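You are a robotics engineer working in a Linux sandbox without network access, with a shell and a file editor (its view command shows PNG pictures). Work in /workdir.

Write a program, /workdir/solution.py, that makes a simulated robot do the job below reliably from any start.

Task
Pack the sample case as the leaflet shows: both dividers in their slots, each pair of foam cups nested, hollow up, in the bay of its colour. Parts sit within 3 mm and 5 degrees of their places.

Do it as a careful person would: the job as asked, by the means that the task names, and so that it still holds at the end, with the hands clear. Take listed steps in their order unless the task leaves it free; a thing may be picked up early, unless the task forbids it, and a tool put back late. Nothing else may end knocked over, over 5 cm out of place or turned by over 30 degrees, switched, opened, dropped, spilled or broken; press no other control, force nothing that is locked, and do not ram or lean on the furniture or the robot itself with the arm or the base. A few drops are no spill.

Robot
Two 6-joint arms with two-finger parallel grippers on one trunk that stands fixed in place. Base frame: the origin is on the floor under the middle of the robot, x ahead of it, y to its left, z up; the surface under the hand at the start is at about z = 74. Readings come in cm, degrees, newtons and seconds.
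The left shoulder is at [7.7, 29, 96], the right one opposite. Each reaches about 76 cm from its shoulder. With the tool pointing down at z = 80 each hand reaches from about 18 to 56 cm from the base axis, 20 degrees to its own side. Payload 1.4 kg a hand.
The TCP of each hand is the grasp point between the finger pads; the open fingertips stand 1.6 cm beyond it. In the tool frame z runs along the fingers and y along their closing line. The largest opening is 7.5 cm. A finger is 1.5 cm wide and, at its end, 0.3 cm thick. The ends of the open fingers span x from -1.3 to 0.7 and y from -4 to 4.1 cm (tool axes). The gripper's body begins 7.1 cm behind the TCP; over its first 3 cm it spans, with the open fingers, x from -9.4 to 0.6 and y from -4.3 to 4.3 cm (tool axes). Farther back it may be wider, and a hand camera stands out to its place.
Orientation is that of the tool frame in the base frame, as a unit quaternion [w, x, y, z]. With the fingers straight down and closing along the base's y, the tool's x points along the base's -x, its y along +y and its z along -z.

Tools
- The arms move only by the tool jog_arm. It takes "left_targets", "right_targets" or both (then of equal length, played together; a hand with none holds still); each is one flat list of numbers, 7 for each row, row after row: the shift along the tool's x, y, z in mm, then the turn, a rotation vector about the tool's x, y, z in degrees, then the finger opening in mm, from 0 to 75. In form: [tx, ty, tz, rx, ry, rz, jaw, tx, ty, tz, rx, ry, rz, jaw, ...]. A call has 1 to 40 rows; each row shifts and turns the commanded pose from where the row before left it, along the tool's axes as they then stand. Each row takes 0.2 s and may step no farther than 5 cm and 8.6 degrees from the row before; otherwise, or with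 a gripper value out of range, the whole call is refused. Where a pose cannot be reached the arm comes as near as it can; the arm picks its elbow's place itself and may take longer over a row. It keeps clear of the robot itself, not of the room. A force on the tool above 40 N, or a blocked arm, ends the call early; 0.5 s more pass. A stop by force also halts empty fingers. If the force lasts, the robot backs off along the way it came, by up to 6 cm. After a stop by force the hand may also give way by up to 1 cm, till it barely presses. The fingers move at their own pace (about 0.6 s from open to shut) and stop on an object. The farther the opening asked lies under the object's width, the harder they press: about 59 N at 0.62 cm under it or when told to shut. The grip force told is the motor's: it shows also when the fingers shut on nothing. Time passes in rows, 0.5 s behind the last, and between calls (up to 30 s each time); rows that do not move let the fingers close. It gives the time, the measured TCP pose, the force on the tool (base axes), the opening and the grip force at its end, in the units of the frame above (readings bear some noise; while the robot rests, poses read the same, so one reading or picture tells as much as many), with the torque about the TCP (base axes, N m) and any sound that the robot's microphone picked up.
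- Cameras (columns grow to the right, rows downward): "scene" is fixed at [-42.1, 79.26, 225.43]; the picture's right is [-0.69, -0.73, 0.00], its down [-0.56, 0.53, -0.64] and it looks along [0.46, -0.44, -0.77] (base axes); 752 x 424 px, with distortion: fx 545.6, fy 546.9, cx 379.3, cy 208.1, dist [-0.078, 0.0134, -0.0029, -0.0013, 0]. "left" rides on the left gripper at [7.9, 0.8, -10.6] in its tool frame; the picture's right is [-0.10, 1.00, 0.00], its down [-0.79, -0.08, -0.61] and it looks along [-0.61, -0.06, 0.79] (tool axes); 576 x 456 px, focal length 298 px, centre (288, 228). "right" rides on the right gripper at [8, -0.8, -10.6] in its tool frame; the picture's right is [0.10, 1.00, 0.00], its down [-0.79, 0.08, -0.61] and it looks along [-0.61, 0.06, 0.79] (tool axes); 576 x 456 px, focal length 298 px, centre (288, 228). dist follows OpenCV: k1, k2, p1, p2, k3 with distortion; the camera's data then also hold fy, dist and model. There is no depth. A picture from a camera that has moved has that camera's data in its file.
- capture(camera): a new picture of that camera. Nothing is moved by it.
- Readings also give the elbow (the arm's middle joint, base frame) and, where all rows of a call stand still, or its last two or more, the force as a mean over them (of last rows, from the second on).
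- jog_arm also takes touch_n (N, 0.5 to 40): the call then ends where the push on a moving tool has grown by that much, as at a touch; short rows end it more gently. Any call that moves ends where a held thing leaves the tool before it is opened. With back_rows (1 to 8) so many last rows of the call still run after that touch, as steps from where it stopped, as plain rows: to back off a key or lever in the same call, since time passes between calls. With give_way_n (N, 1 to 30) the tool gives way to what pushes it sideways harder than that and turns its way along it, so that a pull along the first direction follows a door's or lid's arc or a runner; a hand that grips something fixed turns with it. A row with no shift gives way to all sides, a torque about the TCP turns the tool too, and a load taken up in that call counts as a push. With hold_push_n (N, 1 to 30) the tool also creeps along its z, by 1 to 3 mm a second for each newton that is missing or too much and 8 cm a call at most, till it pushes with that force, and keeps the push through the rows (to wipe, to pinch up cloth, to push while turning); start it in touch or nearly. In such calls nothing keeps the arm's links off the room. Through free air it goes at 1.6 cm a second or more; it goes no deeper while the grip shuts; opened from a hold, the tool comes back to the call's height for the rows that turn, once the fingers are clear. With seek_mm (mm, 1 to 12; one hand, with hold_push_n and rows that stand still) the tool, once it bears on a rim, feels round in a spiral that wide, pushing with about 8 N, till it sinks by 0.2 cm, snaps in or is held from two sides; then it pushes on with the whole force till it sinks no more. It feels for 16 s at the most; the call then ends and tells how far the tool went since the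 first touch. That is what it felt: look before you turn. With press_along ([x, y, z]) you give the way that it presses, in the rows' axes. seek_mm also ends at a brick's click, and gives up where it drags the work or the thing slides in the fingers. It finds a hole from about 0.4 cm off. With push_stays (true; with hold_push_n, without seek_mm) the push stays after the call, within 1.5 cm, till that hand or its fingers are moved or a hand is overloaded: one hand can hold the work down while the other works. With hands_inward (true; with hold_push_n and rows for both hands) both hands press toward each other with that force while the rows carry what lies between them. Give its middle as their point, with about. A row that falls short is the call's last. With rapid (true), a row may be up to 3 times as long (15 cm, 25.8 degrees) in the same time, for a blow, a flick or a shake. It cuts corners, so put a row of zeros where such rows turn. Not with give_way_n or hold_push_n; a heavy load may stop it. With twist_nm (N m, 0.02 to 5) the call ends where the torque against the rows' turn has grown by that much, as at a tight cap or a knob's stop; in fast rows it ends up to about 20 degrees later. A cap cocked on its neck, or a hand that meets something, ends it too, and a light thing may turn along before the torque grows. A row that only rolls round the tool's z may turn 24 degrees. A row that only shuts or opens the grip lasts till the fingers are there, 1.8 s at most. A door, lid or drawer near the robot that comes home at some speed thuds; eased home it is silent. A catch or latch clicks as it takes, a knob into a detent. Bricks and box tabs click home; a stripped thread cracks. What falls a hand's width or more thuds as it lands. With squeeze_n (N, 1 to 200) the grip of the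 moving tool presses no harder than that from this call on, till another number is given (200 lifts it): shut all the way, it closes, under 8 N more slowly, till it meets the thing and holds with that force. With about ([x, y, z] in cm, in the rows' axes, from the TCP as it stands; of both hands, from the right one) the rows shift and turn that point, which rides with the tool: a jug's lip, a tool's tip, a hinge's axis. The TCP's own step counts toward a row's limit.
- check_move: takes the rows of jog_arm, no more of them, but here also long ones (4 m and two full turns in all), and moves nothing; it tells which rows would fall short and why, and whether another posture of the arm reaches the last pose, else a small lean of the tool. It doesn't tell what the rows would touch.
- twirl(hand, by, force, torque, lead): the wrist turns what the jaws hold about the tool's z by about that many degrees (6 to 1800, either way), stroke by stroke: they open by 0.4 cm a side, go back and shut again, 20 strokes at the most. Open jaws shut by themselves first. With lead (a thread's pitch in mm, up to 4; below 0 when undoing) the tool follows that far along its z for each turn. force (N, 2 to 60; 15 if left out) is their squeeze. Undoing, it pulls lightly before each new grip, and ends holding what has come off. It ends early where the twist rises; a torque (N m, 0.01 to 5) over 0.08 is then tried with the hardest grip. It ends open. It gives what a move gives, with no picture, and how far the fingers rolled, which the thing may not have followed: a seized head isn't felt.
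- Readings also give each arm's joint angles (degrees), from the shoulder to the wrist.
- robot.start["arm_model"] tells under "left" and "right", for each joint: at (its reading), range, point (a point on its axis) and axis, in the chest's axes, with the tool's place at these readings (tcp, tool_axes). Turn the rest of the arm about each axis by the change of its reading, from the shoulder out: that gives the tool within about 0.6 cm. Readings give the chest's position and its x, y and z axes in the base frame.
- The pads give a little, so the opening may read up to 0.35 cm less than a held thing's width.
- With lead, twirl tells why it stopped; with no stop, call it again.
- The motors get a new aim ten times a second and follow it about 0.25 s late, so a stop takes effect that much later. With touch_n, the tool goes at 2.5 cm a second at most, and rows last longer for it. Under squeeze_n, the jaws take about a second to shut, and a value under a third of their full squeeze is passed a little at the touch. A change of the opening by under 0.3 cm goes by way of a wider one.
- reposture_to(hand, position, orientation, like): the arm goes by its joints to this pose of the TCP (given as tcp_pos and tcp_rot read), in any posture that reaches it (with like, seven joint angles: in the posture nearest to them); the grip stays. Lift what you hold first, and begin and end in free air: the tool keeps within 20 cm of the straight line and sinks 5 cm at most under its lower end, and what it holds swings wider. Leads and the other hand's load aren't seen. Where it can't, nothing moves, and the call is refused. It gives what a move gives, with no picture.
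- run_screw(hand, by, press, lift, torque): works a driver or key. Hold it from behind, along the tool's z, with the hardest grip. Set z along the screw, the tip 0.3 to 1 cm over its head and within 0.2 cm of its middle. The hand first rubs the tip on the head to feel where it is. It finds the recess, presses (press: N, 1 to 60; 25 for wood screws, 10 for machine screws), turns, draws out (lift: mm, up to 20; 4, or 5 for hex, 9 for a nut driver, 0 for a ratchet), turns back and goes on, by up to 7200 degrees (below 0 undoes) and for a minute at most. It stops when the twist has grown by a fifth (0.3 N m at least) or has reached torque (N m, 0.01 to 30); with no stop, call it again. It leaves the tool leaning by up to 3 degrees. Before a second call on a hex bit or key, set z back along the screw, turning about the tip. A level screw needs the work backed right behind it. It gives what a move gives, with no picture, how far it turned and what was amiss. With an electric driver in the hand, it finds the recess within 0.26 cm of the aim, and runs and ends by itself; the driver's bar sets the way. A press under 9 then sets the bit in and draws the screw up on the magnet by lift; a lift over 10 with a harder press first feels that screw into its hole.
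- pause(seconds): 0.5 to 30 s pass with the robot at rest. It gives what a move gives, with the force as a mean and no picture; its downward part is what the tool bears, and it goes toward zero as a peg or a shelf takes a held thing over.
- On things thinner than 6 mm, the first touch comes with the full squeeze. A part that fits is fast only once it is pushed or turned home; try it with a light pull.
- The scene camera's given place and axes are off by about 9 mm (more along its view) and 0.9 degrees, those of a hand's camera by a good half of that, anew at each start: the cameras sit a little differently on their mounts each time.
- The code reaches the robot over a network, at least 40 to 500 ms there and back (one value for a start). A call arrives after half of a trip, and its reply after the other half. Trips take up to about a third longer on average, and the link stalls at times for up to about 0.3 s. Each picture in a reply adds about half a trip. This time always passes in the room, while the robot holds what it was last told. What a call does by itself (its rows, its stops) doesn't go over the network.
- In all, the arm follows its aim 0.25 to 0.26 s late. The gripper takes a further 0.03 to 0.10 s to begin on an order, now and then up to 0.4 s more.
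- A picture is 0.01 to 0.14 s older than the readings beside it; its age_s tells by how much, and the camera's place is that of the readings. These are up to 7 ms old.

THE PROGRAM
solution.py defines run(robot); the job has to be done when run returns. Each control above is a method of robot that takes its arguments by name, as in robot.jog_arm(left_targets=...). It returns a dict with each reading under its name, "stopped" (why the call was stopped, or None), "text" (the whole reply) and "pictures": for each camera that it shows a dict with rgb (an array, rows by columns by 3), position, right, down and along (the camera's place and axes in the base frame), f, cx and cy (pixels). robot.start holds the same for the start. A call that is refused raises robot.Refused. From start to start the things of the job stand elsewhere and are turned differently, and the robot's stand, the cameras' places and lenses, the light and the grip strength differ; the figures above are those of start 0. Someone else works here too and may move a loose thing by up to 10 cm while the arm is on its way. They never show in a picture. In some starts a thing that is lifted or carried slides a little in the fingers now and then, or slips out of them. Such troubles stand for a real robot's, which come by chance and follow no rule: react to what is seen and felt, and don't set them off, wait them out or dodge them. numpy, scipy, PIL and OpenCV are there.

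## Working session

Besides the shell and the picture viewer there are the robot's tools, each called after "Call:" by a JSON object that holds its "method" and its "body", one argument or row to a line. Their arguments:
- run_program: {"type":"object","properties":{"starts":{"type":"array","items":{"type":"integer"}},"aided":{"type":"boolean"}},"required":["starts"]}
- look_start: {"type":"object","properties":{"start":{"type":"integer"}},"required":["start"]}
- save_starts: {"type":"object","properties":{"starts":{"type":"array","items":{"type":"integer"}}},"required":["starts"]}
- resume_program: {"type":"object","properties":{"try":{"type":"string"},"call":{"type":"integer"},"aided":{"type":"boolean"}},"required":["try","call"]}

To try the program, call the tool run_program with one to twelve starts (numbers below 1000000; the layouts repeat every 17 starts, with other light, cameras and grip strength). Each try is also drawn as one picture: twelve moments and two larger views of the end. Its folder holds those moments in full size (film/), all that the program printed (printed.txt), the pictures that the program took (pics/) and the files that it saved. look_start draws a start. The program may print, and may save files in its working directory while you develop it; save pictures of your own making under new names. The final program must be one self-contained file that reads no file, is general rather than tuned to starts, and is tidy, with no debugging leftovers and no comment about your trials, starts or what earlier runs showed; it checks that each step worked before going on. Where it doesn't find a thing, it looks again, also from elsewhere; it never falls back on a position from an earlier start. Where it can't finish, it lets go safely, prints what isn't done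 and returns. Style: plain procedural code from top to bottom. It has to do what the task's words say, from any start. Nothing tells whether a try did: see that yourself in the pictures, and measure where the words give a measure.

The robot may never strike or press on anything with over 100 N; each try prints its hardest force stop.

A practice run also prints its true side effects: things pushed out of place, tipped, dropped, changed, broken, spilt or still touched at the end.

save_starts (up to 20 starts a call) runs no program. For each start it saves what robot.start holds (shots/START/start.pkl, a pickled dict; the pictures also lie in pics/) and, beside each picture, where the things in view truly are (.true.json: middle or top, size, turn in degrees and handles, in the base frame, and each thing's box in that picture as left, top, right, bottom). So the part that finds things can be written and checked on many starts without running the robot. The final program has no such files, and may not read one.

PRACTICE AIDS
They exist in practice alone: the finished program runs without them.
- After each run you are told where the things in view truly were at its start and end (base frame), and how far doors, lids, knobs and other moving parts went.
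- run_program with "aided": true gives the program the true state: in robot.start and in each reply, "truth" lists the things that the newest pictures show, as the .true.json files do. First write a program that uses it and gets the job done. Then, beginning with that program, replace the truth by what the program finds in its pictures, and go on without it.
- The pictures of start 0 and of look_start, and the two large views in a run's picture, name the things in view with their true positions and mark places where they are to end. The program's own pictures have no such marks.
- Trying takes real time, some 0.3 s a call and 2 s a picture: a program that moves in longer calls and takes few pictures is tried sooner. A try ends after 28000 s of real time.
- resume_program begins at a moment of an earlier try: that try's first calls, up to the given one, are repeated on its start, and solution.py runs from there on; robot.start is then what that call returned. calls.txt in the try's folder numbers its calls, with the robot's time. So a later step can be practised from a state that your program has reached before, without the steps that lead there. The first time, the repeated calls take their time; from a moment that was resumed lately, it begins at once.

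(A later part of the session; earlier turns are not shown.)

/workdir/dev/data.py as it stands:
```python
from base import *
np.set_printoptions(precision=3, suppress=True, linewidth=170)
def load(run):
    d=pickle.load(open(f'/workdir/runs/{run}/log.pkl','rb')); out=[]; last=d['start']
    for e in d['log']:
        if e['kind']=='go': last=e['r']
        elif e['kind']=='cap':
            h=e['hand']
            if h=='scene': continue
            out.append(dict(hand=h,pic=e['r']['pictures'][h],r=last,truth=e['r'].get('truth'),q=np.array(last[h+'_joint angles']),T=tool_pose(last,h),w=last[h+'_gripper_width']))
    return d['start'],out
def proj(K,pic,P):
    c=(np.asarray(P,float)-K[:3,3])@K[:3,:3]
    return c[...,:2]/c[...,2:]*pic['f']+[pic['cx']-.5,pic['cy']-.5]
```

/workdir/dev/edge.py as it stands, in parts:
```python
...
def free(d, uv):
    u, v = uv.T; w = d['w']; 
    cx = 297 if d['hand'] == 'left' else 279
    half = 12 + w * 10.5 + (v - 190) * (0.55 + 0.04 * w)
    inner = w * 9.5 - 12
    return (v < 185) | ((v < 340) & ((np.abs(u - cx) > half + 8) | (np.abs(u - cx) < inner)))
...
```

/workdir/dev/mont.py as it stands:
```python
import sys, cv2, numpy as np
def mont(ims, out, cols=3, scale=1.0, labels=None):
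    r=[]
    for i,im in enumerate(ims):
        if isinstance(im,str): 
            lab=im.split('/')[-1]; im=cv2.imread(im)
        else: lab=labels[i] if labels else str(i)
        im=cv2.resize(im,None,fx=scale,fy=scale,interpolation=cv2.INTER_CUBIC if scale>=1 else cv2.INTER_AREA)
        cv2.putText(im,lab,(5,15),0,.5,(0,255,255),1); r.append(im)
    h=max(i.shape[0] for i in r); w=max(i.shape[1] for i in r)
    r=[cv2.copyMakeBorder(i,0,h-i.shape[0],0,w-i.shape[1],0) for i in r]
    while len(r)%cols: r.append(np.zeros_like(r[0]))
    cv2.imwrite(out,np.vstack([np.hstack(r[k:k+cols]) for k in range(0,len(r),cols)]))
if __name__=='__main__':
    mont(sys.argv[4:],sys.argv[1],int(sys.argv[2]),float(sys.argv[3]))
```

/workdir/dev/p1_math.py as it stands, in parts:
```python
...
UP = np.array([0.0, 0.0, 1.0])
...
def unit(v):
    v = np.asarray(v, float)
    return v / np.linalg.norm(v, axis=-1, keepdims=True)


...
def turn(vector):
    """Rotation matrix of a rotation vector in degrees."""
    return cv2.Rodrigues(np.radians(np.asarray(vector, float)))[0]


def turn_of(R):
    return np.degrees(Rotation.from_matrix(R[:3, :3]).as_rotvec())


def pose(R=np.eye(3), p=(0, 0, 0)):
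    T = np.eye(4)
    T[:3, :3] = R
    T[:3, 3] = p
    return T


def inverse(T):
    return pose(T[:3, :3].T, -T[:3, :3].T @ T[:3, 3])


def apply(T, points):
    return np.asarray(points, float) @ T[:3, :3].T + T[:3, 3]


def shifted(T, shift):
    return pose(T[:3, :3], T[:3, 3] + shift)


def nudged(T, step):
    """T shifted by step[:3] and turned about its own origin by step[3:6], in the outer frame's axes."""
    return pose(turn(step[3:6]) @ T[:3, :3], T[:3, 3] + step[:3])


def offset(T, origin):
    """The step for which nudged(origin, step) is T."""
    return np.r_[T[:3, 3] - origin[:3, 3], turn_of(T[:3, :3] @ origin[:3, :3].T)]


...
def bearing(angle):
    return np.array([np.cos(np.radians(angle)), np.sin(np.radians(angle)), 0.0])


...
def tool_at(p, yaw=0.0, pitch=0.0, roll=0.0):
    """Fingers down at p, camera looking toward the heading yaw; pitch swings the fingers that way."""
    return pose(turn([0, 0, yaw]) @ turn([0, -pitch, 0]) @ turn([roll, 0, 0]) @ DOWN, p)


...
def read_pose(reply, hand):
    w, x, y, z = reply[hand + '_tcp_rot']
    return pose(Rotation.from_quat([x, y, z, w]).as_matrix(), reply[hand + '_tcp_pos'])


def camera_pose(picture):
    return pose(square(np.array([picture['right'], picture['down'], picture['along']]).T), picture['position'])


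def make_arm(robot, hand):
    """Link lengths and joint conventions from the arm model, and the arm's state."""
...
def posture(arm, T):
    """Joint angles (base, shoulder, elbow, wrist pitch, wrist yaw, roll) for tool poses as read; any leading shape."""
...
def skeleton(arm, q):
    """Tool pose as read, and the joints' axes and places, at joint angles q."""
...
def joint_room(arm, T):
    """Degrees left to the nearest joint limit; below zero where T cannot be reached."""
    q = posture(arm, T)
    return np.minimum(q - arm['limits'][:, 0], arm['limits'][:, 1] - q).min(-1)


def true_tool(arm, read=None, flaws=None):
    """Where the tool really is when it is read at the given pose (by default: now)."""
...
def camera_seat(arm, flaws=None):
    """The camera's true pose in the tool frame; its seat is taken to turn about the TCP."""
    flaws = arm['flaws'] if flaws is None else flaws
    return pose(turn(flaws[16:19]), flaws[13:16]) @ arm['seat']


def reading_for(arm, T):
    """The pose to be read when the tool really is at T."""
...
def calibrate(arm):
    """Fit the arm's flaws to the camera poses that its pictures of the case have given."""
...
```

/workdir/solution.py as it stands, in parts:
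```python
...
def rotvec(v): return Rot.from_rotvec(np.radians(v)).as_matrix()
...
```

```bash
cd /workdir/dev && sed -i 's/^FLAW_USUAL = .*/FLAW_USUAL = np.array([0, 0.6, 0, 0, 0, 0, 0, 0, 0.1, 0, -0.7, 0.4, 0.75, 0, 0, 0, 0, 0, 0])/' p1_math.py && cat > p2_move.py <<'EOF'


# ---------------------------------------------------------------- moving

def note(arm, reply):
    hand = arm['hand']
    arm.update(read=read_pose(reply, hand), width=reply[hand + '_gripper_width'], reply=reply,
               force=np.array(reply[hand + '_contact_force']))
    return reply


def jog(arm, path, jaw=None, rest=0, **options):
    """Play poses (as they are to be read) as rows, counted from the present reading."""
    if jaw is not None:
        arm['jaw'] = float(jaw)
    rows = []
    before = arm['read']
    for T in path:
        step = inverse(before) @ T
        rows.append([*(10 * step[:3, 3]), *turn_of(step), arm['jaw']])
        before = T
    rows += [[0.0] * 6 + [arm['jaw']]] * rest
    for k in range(0, len(rows), 40):
        targets = [float(v) for row in rows[k:k + 40] for v in row]
        reply = note(arm, arm['robot'].jog_arm(**{arm['hand'] + '_targets': targets}, **options))
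        if reply['stopped']:
            break
    return reply


def straight(A, B, step=3.0, angle=6.0):
    """Poses along the straight way from A to B, B included."""
    d = offset(B, A)
    n = int(np.ceil(max(np.linalg.norm(d[:3]) / step, np.linalg.norm(d[3:]) / angle, 1)))
    return [nudged(A, d * k / n) for k in range(1, n + 1)]


def sweep(arm, A, B, step=3.5, angle=7.0):
    """Poses from A to B with all joints turning evenly; it stays within their limits."""
    qa, qb = posture(arm, A), posture(arm, B)
    fine = [skeleton(arm, qa + (qb - qa) * t)[0] for t in np.linspace(0, 1, 9)]
    d = np.array([offset(b, a) for a, b in zip(fine, fine[1:])])
    need = 8 * max(np.linalg.norm(d[:, :3], axis=1).max() / step, np.linalg.norm(d[:, 3:], axis=1).max() / angle)
    speed = np.ones(int(np.ceil(need)) + 1)
    speed[[0, -1]] = 0.5
    return [skeleton(arm, qa + (qb - qa) * t)[0] for t in np.cumsum(speed) / speed.sum()]


def slide(arm, T, step=1.5, **options):
    """Move the true tool straight to T."""
    return jog(arm, straight(arm['read'], reading_for(arm, T), step, 3 * step), **options)


def settle(arm, T, within=0.06, tries=5):
    """Work against the joints' friction until the true tool rests at T."""
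    goal = reading_for(arm, T)
    for _ in range(tries):
        miss = offset(goal, arm['read'])
        if np.linalg.norm(miss[:3]) < within and np.linalg.norm(miss[3:]) < 7 * within:
            return True
        jog(arm, straight(arm['read'], nudged(arm['read'], 0.9 * miss), 1.0, 3.0), rest=1)
    return False


def set_jaw(arm, opening, **options):
    return jog(arm, [], jaw=opening, rest=3, **options)


def look(arm):
    """A picture from the arm's camera, with the pose that the calibration gives it."""
    picture = arm['robot'].capture(camera=arm['hand'])['pictures'][arm['hand']]
    read = camera_pose(picture) @ inverse(arm['seat'])
    return dict(rgb=picture['rgb'], f=picture['f'], centre=np.array([picture['cx'], picture['cy']]) - 0.5,
                read=read, pose=true_tool(arm, read) @ camera_seat(arm), hand=arm['hand'], width=arm['width'])
EOF
cat > x3.py <<'EOF'

import pickle
np.set_printoptions(precision=2, suppress=True, linewidth=170)
def run(robot):
    L, R = make_arm(robot, 'left'), make_arm(robot, 'right')
    L['flaws'] = np.array([0.146, 0.536, 0.021, -4.547, -1.268, 0.385, -1.996, 0.375, 0.254, 0.108, -0.743, 0.354, 0.74, 0.916, -0.234, -0.447, -0.775, 0.009, 0.004])
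    R['flaws'] = np.array([-0.468, 0.751, -0.174, 1.647, 1.913, 3.458, 0.648, 0.025, 0.144, -0.179, -0.462, 0.467, 0.808, -0.28, -0.016, 0.047, 0.223, -0.14, -0.197])
    V = []; f = open('out.txt', 'w')
    def go(a, T, jaw=None):
        r = reading_for(a, T)
        if joint_room(a, r) < 2: print('unreach', a['hand'], T[:3, 3], posture(a, r)); return
        rep = jog(a, sweep(a, a['read'], r), jaw=jaw)
        print(a['hand'], T[:3, 3], offset(true_tool(a), T), rep['stopped'], file=f)
        for k in range(4):
            ok = settle(a, T, 0.04, 1)
            if ok: break
            print('     ', offset(true_tool(a), T), file=f)
    def see(a, tag):
        v = look(a); v.update(tag=tag, L=true_tool(L), R=true_tool(R), wl=L['width'], wr=R['width']); V.append(v)
    go(L, tool_at([36, 22, 92], -90, 20))
    go(L, tool_at([38, 11, 92], -90, 45))
    for yaw, jaw in ((0, 20), (45, 20), (90, 20), (90, 75), (135, 20), (-45, 20), (-85, 20)):
        go(R, tool_at([38, -3, 84], yaw), jaw); see(L, 'finger'); see(R, 'own')
    go(R, tool_at([30, -25, 95], 0), 75)
    go(L, tool_at([34, 25, 92], -30, 10))
    # cup from above and aside
    go(L, tool_at([37, 29, 86], 0, -15)); see(L, 'cup')
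    go(L, tool_at([36, 29, 83], 0, -5)); see(L, 'cup')
    go(L, tool_at([36, 29, 88], 0, 0))
    c = np.array([31.8, 28.8, 78.4])
    # grasp at the rim
    az = 90; out = bearing(az); lean = 30
    z = -np.cos(np.radians(lean)) * UP - np.sin(np.radians(lean)) * out
    x = np.array([-1., 0, 0]); Rg = np.array([x, np.cross(z, x), z]).T
    G = pose(Rg, c + 4.85 * out - 0.2 * z)
    go(L, G @ pose(p=[0, 0, -5]), 25); see(L, 'pre')
    slide(L, G); settle(L, G); see(L, 'at'); see(R, 'at')
    r = set_jaw(L, 0, squeeze_n=10); print('grip', L['width'], r['left_grasp_force']); see(L, 'shut')
    slide(L, shifted(G, [0, 0, 8])); see(L, 'lift'); print(L['width'])
    go(R, tool_at([33, -8, 92], 90, 45))
    for dz, yaw in ((14, 0), (11, 0), (11, -80), (8, -80)):
        go(L, pose(turn([0, 0, yaw]) @ Rg, np.array([33, 8, 78 + dz]) + turn([0, 0, yaw]) @ [0, 5, 0])); see(R, 'held'); see(L, 'held')
    go(L, shifted(G, [0, 0, 8])); slide(L, G); settle(L, G); set_jaw(L, 20); slide(L, G @ pose(p=[0, 0, -5])); see(L, 'left')
    pickle.dump(V, open('views.pkl', 'wb'))
EOF
cat p1_math.py p2_move.py x3.py > ../solution.py
```

```text
(no output)
```

Call:
{"method": "run_program", "body": {
  "starts": [4]
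}}

```text
start 4: the program ran to its end; ended at 155 s after 133 calls; force stops 0; side effects: none; picture: runs/005_start4/film.png
truly, at the start (base frame, cm): slotted divider middle [31.2, 5.5, 77.0], turned -90.0 degrees; slotted divider middle [27.7, 5.5, 77.0], turned -90.0 degrees; foam cup middle [49.0, 25.5, 76.6], turned -90.0 degrees; foam cup middle [35.0, -14.5, 76.6], turned -10.0 degrees; foam cup middle [52.7, -29.7, 76.6], turned -120.0 degrees; foam cup middle [28.1, 41.4, 76.6], turned -78.0 degrees; foam cup middle [49.0, -14.5, 76.6], turned 4.0 degrees; foam cup middle [31.8, 28.8, 76.6], turned -2.0 degrees; foam cup middle [51.6, 38.3, 76.6], turned -160.0 degrees; foam cup middle [35.0, -28.0, 76.6], turned 131.0 degrees; sample case board middle [42.0, 5.5, 75.1], turned -90.0 degrees; sample case middle [46.0, 5.5, 77.3], turned -90.0 degrees; sample case leaflet middle [70.4, 11.5, 87.3], turned -88.0 degrees
truly, at the end (base frame, cm): slotted divider middle [31.2, 5.5, 77.0], turned -90.0 degrees; slotted divider middle [27.7, 5.5, 77.0], turned -90.0 degrees; foam cup middle [49.0, 25.5, 76.6], turned -90.0 degrees; foam cup middle [35.0, -14.5, 76.6], turned -10.0 degrees; foam cup middle [52.7, -29.7, 76.6], turned -120.0 degrees; foam cup middle [28.1, 41.4, 76.6], turned -78.0 degrees; foam cup middle [49.0, -14.5, 76.6], turned 4.0 degrees; foam cup middle [32.0, 28.8, 76.6], turned 3.0 degrees; foam cup middle [51.6, 38.3, 76.6], turned -160.0 degrees; foam cup middle [35.0, -28.0, 76.6], turned 131.0 degrees; sample case board middle [42.0, 5.5, 75.1], turned -90.0 degrees; sample case middle [46.0, 5.5, 77.3], turned -90.0 degrees; sample case leaflet middle [70.4, 11.5, 87.3], turned -88.0 degrees
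unreach right [38. -3. 84.] [  35.88   31.62   82.64   63.74   -1.45 -123.87]
grip 0.48 6.9
0.48
unreach left [37.92  8.87 89.  ] [-29.73  74.76   0.   134.02 -17.73 -54.85]
unreach left [37.92  8.87 86.  ] [-29.75  73.9    8.04 126.92 -17.8  -54.97]
```

```bash
cd /workdir/dev && sed -n 1,42p ../runs/005_start4/out.txt; python3 -c "
import pickle
from mont import mont
import numpy as np
V=pickle.load(open('../runs/005_start4/views.pkl','rb'))
g=lambda v:(255*(v['rgb'][...,::-1]/255.)**.65).astype(np.uint8)
I=[i for i,v in enumerate(V) if v['tag']=='finger'][:6]
mont([g(V[i])[:300,120:470] for i in I],'../tmp/m.png',3,1.5,[str(i) for i in I])
I=[i for i,v in enumerate(V) if v['tag'] not in('finger','own')][:12]
mont([g(V[i])[:330,60:520] for i in I],'../tmp/m2.png',4,0.9,[str(i)+V[i]['tag'] for i in I])
"
```

```text
left [36. 22. 92.] [-0.03  0.04  0.09  0.19  0.15  0.34] None
      [-0.05  0.04  0.03  0.05  0.08  0.02]
      [ 0.03  0.04 -0.02  0.05 -0.11 -0.11]
      [ 0.03  0.03 -0.03  0.13 -0.02 -0.12]
      [-0.02 -0.03 -0.08  0.12 -0.02 -0.12]
left [38. 11. 92.] [ 0.01  0.07  0.2  -0.17 -0.23  0.11] None
      [ 0.02 -0.03 -0.03 -0.1  -0.36 -0.  ]
      [ 0.04 -0.05 -0.04 -0.1  -0.22 -0.06]
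      [ 0.03  0.01 -0.09 -0.2   0.46  0.09]
      [-0.03 -0.09 -0.02 -0.21  0.46  0.09]
right [38. -3. 84.] [-0.07 -0.03  0.1   0.04  0.25  0.26] None
      [ 0.02  0.04 -0.01  0.36 -0.1   0.03]
      [ 0.04  0.01 -0.03  0.12 -0.21 -0.31]
      [ 0.11  0.09  0.08 -0.21  0.03 -0.2 ]
      [-0.16 -0.1  -0.17 -0.31  0.38  0.14]
right [38. -3. 84.] [-0.08 -0.1   0.11  0.05 -0.23 -8.99] None
      [-0.07 -0.09  0.11  0.05 -0.23 -8.99]
      [-0.08 -0.06  0.11  0.09 -0.33 -8.98]
      [-0.1  -0.05  0.1   0.05 -0.23 -8.95]
      [-0.17 -0.18 -0.05  0.02 -0.12 -8.99]
right [38. -3. 84.] [ -0.15  -0.18  -0.04   0.06  -0.11 -53.99] None
      [ -0.14  -0.17  -0.02   0.06  -0.11 -53.99]
      [ -0.13  -0.16  -0.01   0.14  -0.2  -53.99]
      [ -0.12  -0.16  -0.     0.14  -0.2  -53.99]
      [ -0.11  -0.11  -0.     0.14  -0.2  -53.99]
right [38. -3. 84.] [ -0.12  -0.1   -0.01   0.14  -0.2  -53.99] None
      [ -0.12  -0.1   -0.01   0.14  -0.2  -53.99]
      [ -0.12  -0.1   -0.01   0.14  -0.2  -53.99]
      [ -0.12  -0.1   -0.01   0.14  -0.2  -53.99]
      [ -0.13  -0.1   -0.01   0.14  -0.2  -53.99]
right [38. -3. 84.] [ -0.13  -0.09  -0.01   0.23  -0.14 -98.99] None
      [ -0.13  -0.09  -0.01   0.23  -0.14 -98.99]
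      [ -0.13  -0.09  -0.     0.23  -0.14 -98.99]
      [ -0.13  -0.09  -0.     0.23  -0.14 -98.99]
      [ -0.13  -0.09  -0.     0.23  -0.14 -98.99]
right [38. -3. 84.] [-0.11 -0.05 -0.08 -0.09  0.12  0.57] None
      [-0.05 -0.04 -0.02 -0.04 -0.03  0.22]
      [ 0.13  0.07  0.14 -0.05 -0.03 -0.14]
      [-0.04  0.   -0.02 -0.1   0.12 -0.04]
      [-0.04 -0.01 -0.03 -0.1   0.12 -0.04]
right [ 30. -25.  95.] [ 0.04  0.04 -0.21  0.3  -0.55 -0.65] None
      [-0.02 -0.    0.01  0.23  0.24  0.03]
```

View /workdir/tmp/m.png

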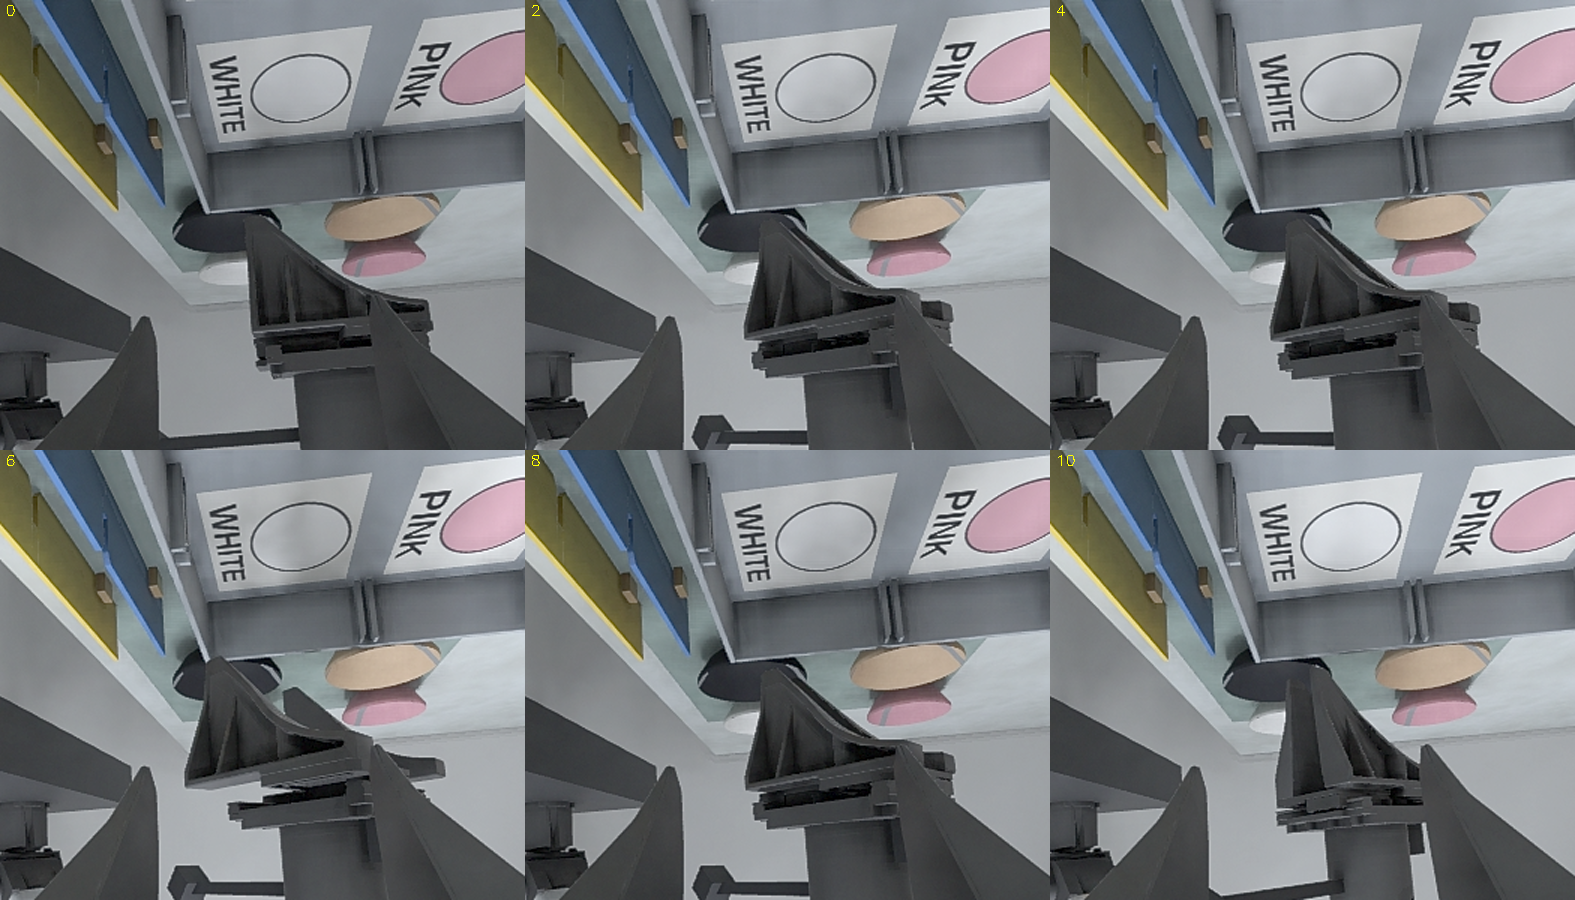

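View /workdir/tmp/m2.png

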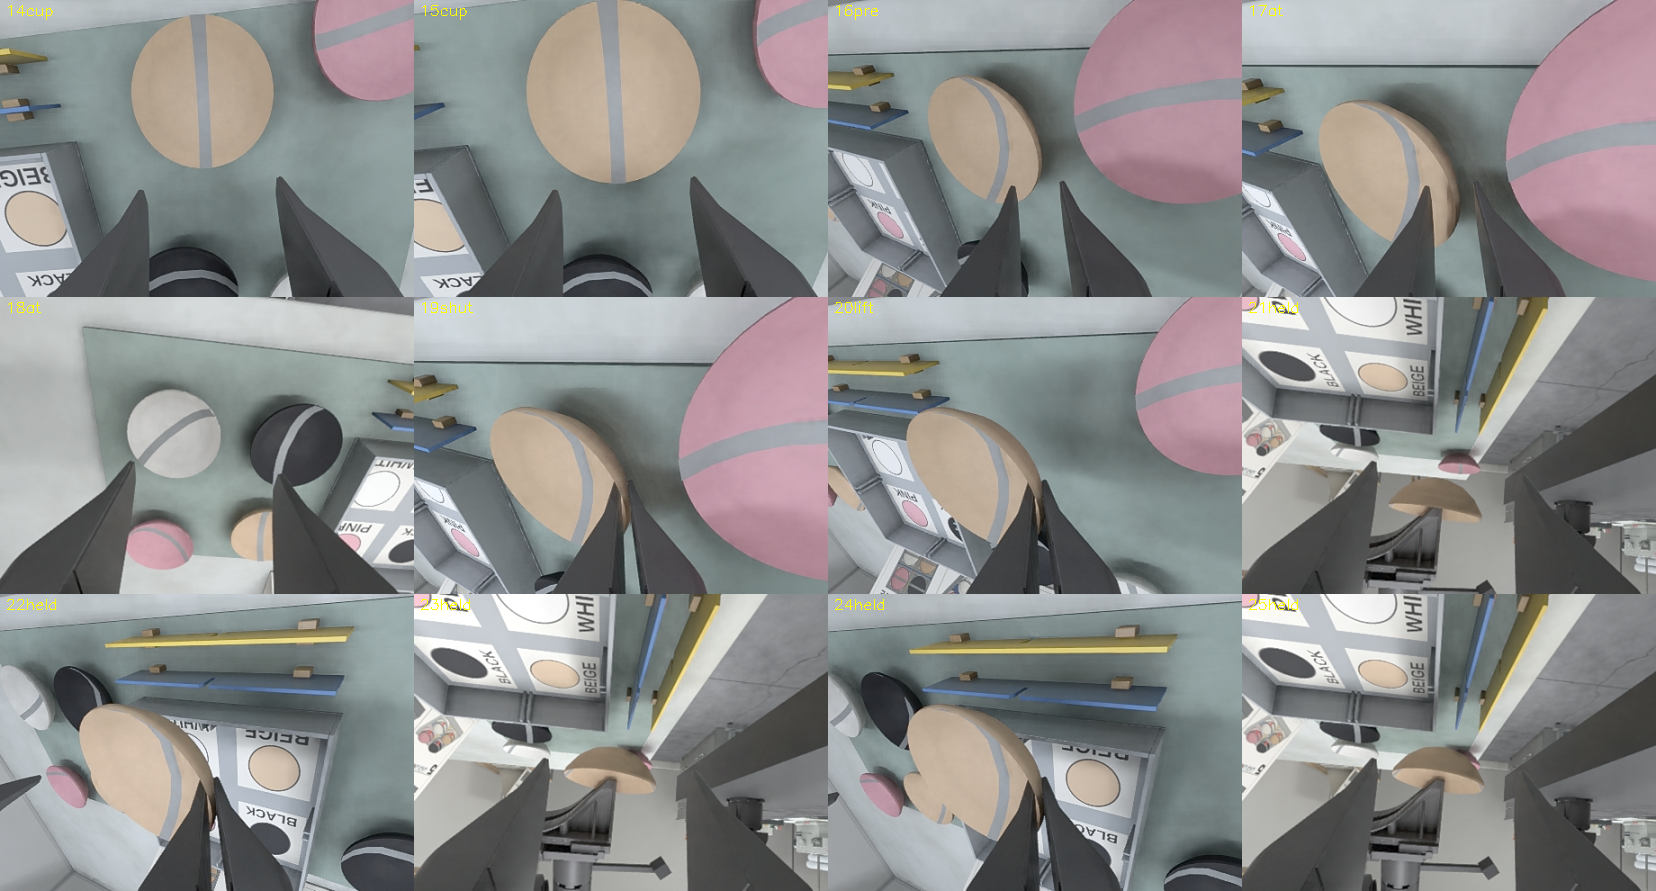

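```bash
cd /workdir/dev && cat > t8.py <<'EOF'
exec(open('p1_math.py').read())
import pickle
from mont import mont
np.set_printoptions(precision=2, suppress=True, linewidth=170)
V=pickle.load(open('../runs/005_start4/views.pkl','rb'))
def proj(v,P):
    c=apply(inverse(v['pose']),P); return c[...,:2]/c[...,2:]*v['f']+v['centre']
def rect(v,T,a,b,res=0.02):
    A,B=np.meshgrid(np.arange(a[0],a[1],res),np.arange(b[0],b[1],res))
    m=proj(v,apply(T,np.dstack([A,B,0*A]))).astype(np.float32)
    im=cv2.remap((255*(v['rgb'][...,::-1]/255.)**.6).astype(np.uint8),m[...,0],m[...,1],cv2.INTER_CUBIC)
    for k in range(int(np.ceil(a[0])),int(a[1])+1):
        for l in range(int(np.ceil(b[0])),int(b[1])+1):
            cv2.circle(im,(int((k-a[0])/res),int((l-b[0])/res)),3 if k==0 or l==0 else 1,(0,255,0),-1)
    return im
if __name__=='__main__':
    v=V[0]; a=rect(v,v['R']@pose(np.array([[1,0,0],[0,0,1],[0,-1,0]]).T,[0,1.1,0]),(-11,3),(-11,3))
    ims=[a]
    for i in (21,23):
        v=V[i]; c=apply(v['L'],[0,-4.2,2.3]); d=unit((c-v['pose'][:3,3])*[1,1,0])
        print(c,v['pose'][:3,3])
        ims.append(rect(v,pose(np.array([np.cross(d,UP),-UP,d]).T,c),(-7,7),(-3,5)))
    cv2.imwrite('../tmp/m.png',np.hstack([cv2.copyMakeBorder(ims[0],0,100,0,0,0),np.vstack(ims[1:])]))
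EOF
python3 t8.py
```

```text
[33.06  8.2  92.13] [ 33.84 -20.98  94.02]
[33.08  8.23 89.09] [ 33.85 -20.97  94.02]
```

View /workdir/tmp/m.png

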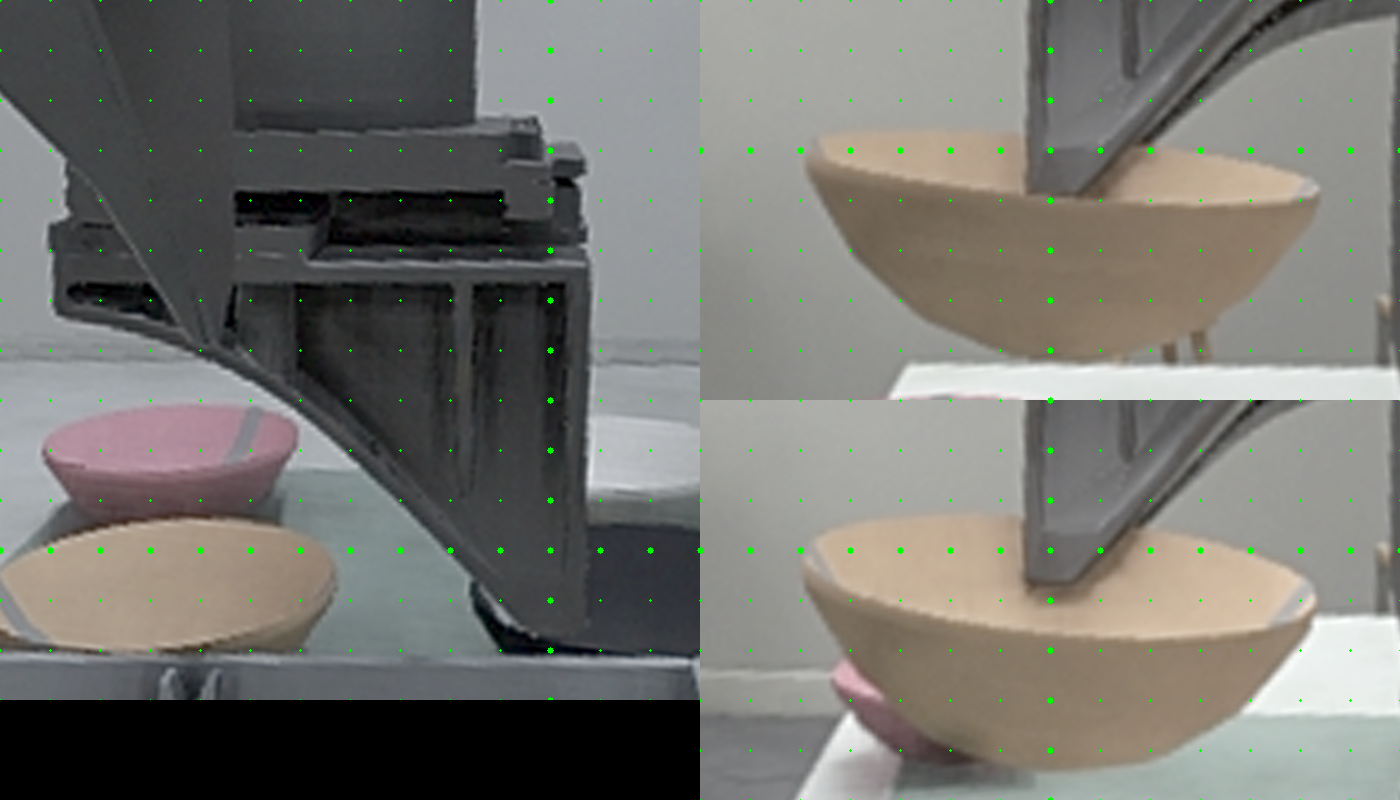

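```bash
cd /workdir/dev && cat > t9.py <<'EOF'
from t8 import *
import types
g,ALL=pickle.load(open('../tmp/calib.pkl','rb'))
ARMS={}
for s in (4,16):
  robot=types.SimpleNamespace(start=pickle.load(open(f'../shots/{s}/start.pkl','rb')))
  for h in HANDS:
    arm=make_arm(robot,h)
    D=[d for d in ALL if d['run']==f'004_start{s}' and d['hand']==h]
    arm['fixes']=[(camera_pose(d['pic'])@inverse(arm['seat']),shifted(d['K'],d['c']),np.diag(1/POSE_SCATTER)) for d in D]
    calibrate(arm); calibrate(arm); ARMS[s,h]=(arm,D)
if __name__=='__main__':
  ims=[]
  for (s,h),(arm,D) in ARMS.items():
    for w in (7.5,2.0,0):
        I=[d['pic']['rgb'] for d in D if abs(d['w']-w)<.2]
        v=dict(rgb=np.percentile(I,75,axis=0),f=297.8,centre=np.array([287.5,227.5]),pose=camera_seat(arm))
        if (w==7.5 and s==4) or (w<7 and s==16): ims.append(rect(v,pose(np.array([[0,1,0],[0,0,-1],[-1,0,0]]).T,[.62,0,0]),(-7,7) if w>7 else (-3.5,3.5),(-2.5,6),0.02))
  cv2.imwrite('../tmp/m.png',np.vstack([np.hstack([ims[0],ims[2],ims[3]]),np.hstack([ims[1],ims[4],ims[5]])]))
EOF
python3 t9.py
```

```text
(no output)
```

View /workdir/tmp/m.png

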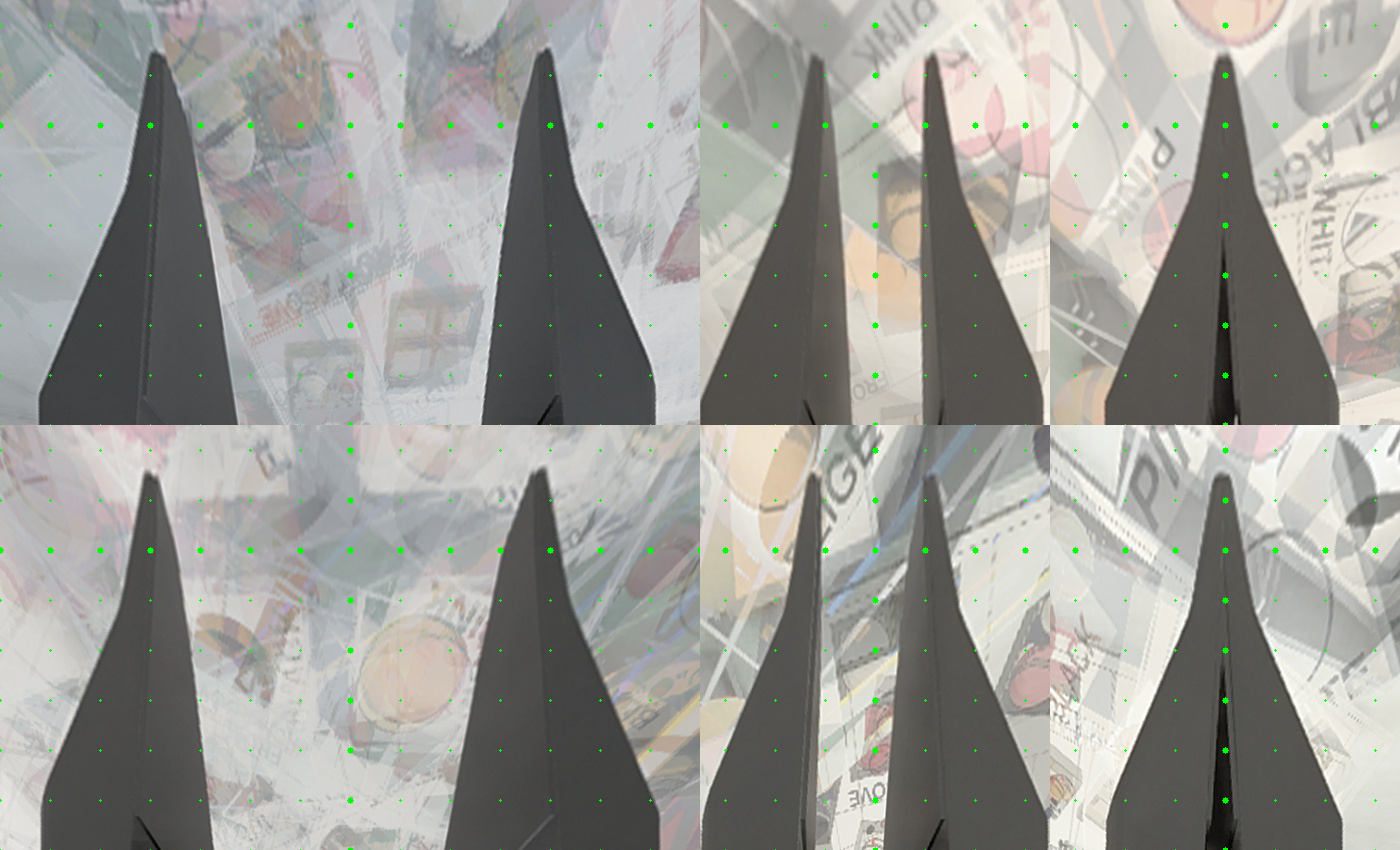

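```bash
cd /workdir
cd dev && cat > t10.py <<'EOF'
# refine case geometry: inner wall from floor junction, ribs
from edge import *
import scipy.sparse as sp
g,ALL=pickle.load(open('../tmp/calib.pkl','rb'))
from mont import mont
def ortho(plane,a,b,cond,res=0.005):
    A,B=np.meshgrid(np.arange(a[0],a[1],res),np.arange(b[0],b[1],res)); acc=[]
    for d in ALL:
        for k in range(4):
            R=rotvec([0,0,90*k]); P=plane(A,B)@R.T; eye=R.T@d['K'][:3,3]
            c=P[P.shape[0]//2,P.shape[1]//2]
            if not cond(eye) or (c-d['K'][:3,3])@d['K'][:3,2]<3: continue
            m=proj(d['K'],d['pic'],P).astype(np.float32)
            cs=m[[0,0,-1,-1],[0,-1,0,-1]]
            if (cs<3).any() or (cs>[570,450]).any() or not free(d,cs).all(): continue
            im=cv2.remap(d['pic']['rgb'].mean(2).astype(np.float32),m[...,0],m[...,1],cv2.INTER_CUBIC); acc.append(im/np.median(im))
    print(len(acc)); im=np.median(acc,0); im=np.clip(im*120,0,255).astype(np.uint8); im=cv2.cvtColor(im,cv2.COLOR_GRAY2BGR)
    for k in np.arange(np.ceil(a[0]*2)/2,a[1],.5):
        for l in np.arange(np.ceil(b[0]*2)/2,b[1],.5): cv2.circle(im,(int((k-a[0])/res),int((l-b[0])/res)),2,(0,255,0),-1)
    return im
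I=[ortho(lambda A,B:np.dstack([B,A,0*A+.45]),(-1.25,1.25),(10,12.5),lambda e:e[0]<5 and e[0]>-15 and abs(e[1])<9),
   ortho(lambda A,B:np.dstack([B,A,0*A+5]),(2,4.5),(10,12.5),lambda e:abs(e[0]-8)<14),
   ortho(lambda A,B:np.dstack([0*A+10.75,A,B]),(-1.25,1.25),(3,5.5),lambda e:e[0]<0 and abs(e[1])<9)]
mont(I,'../tmp/m.png',3,1)
EOF
python3 t10.py
```

```text
11
169
58
```

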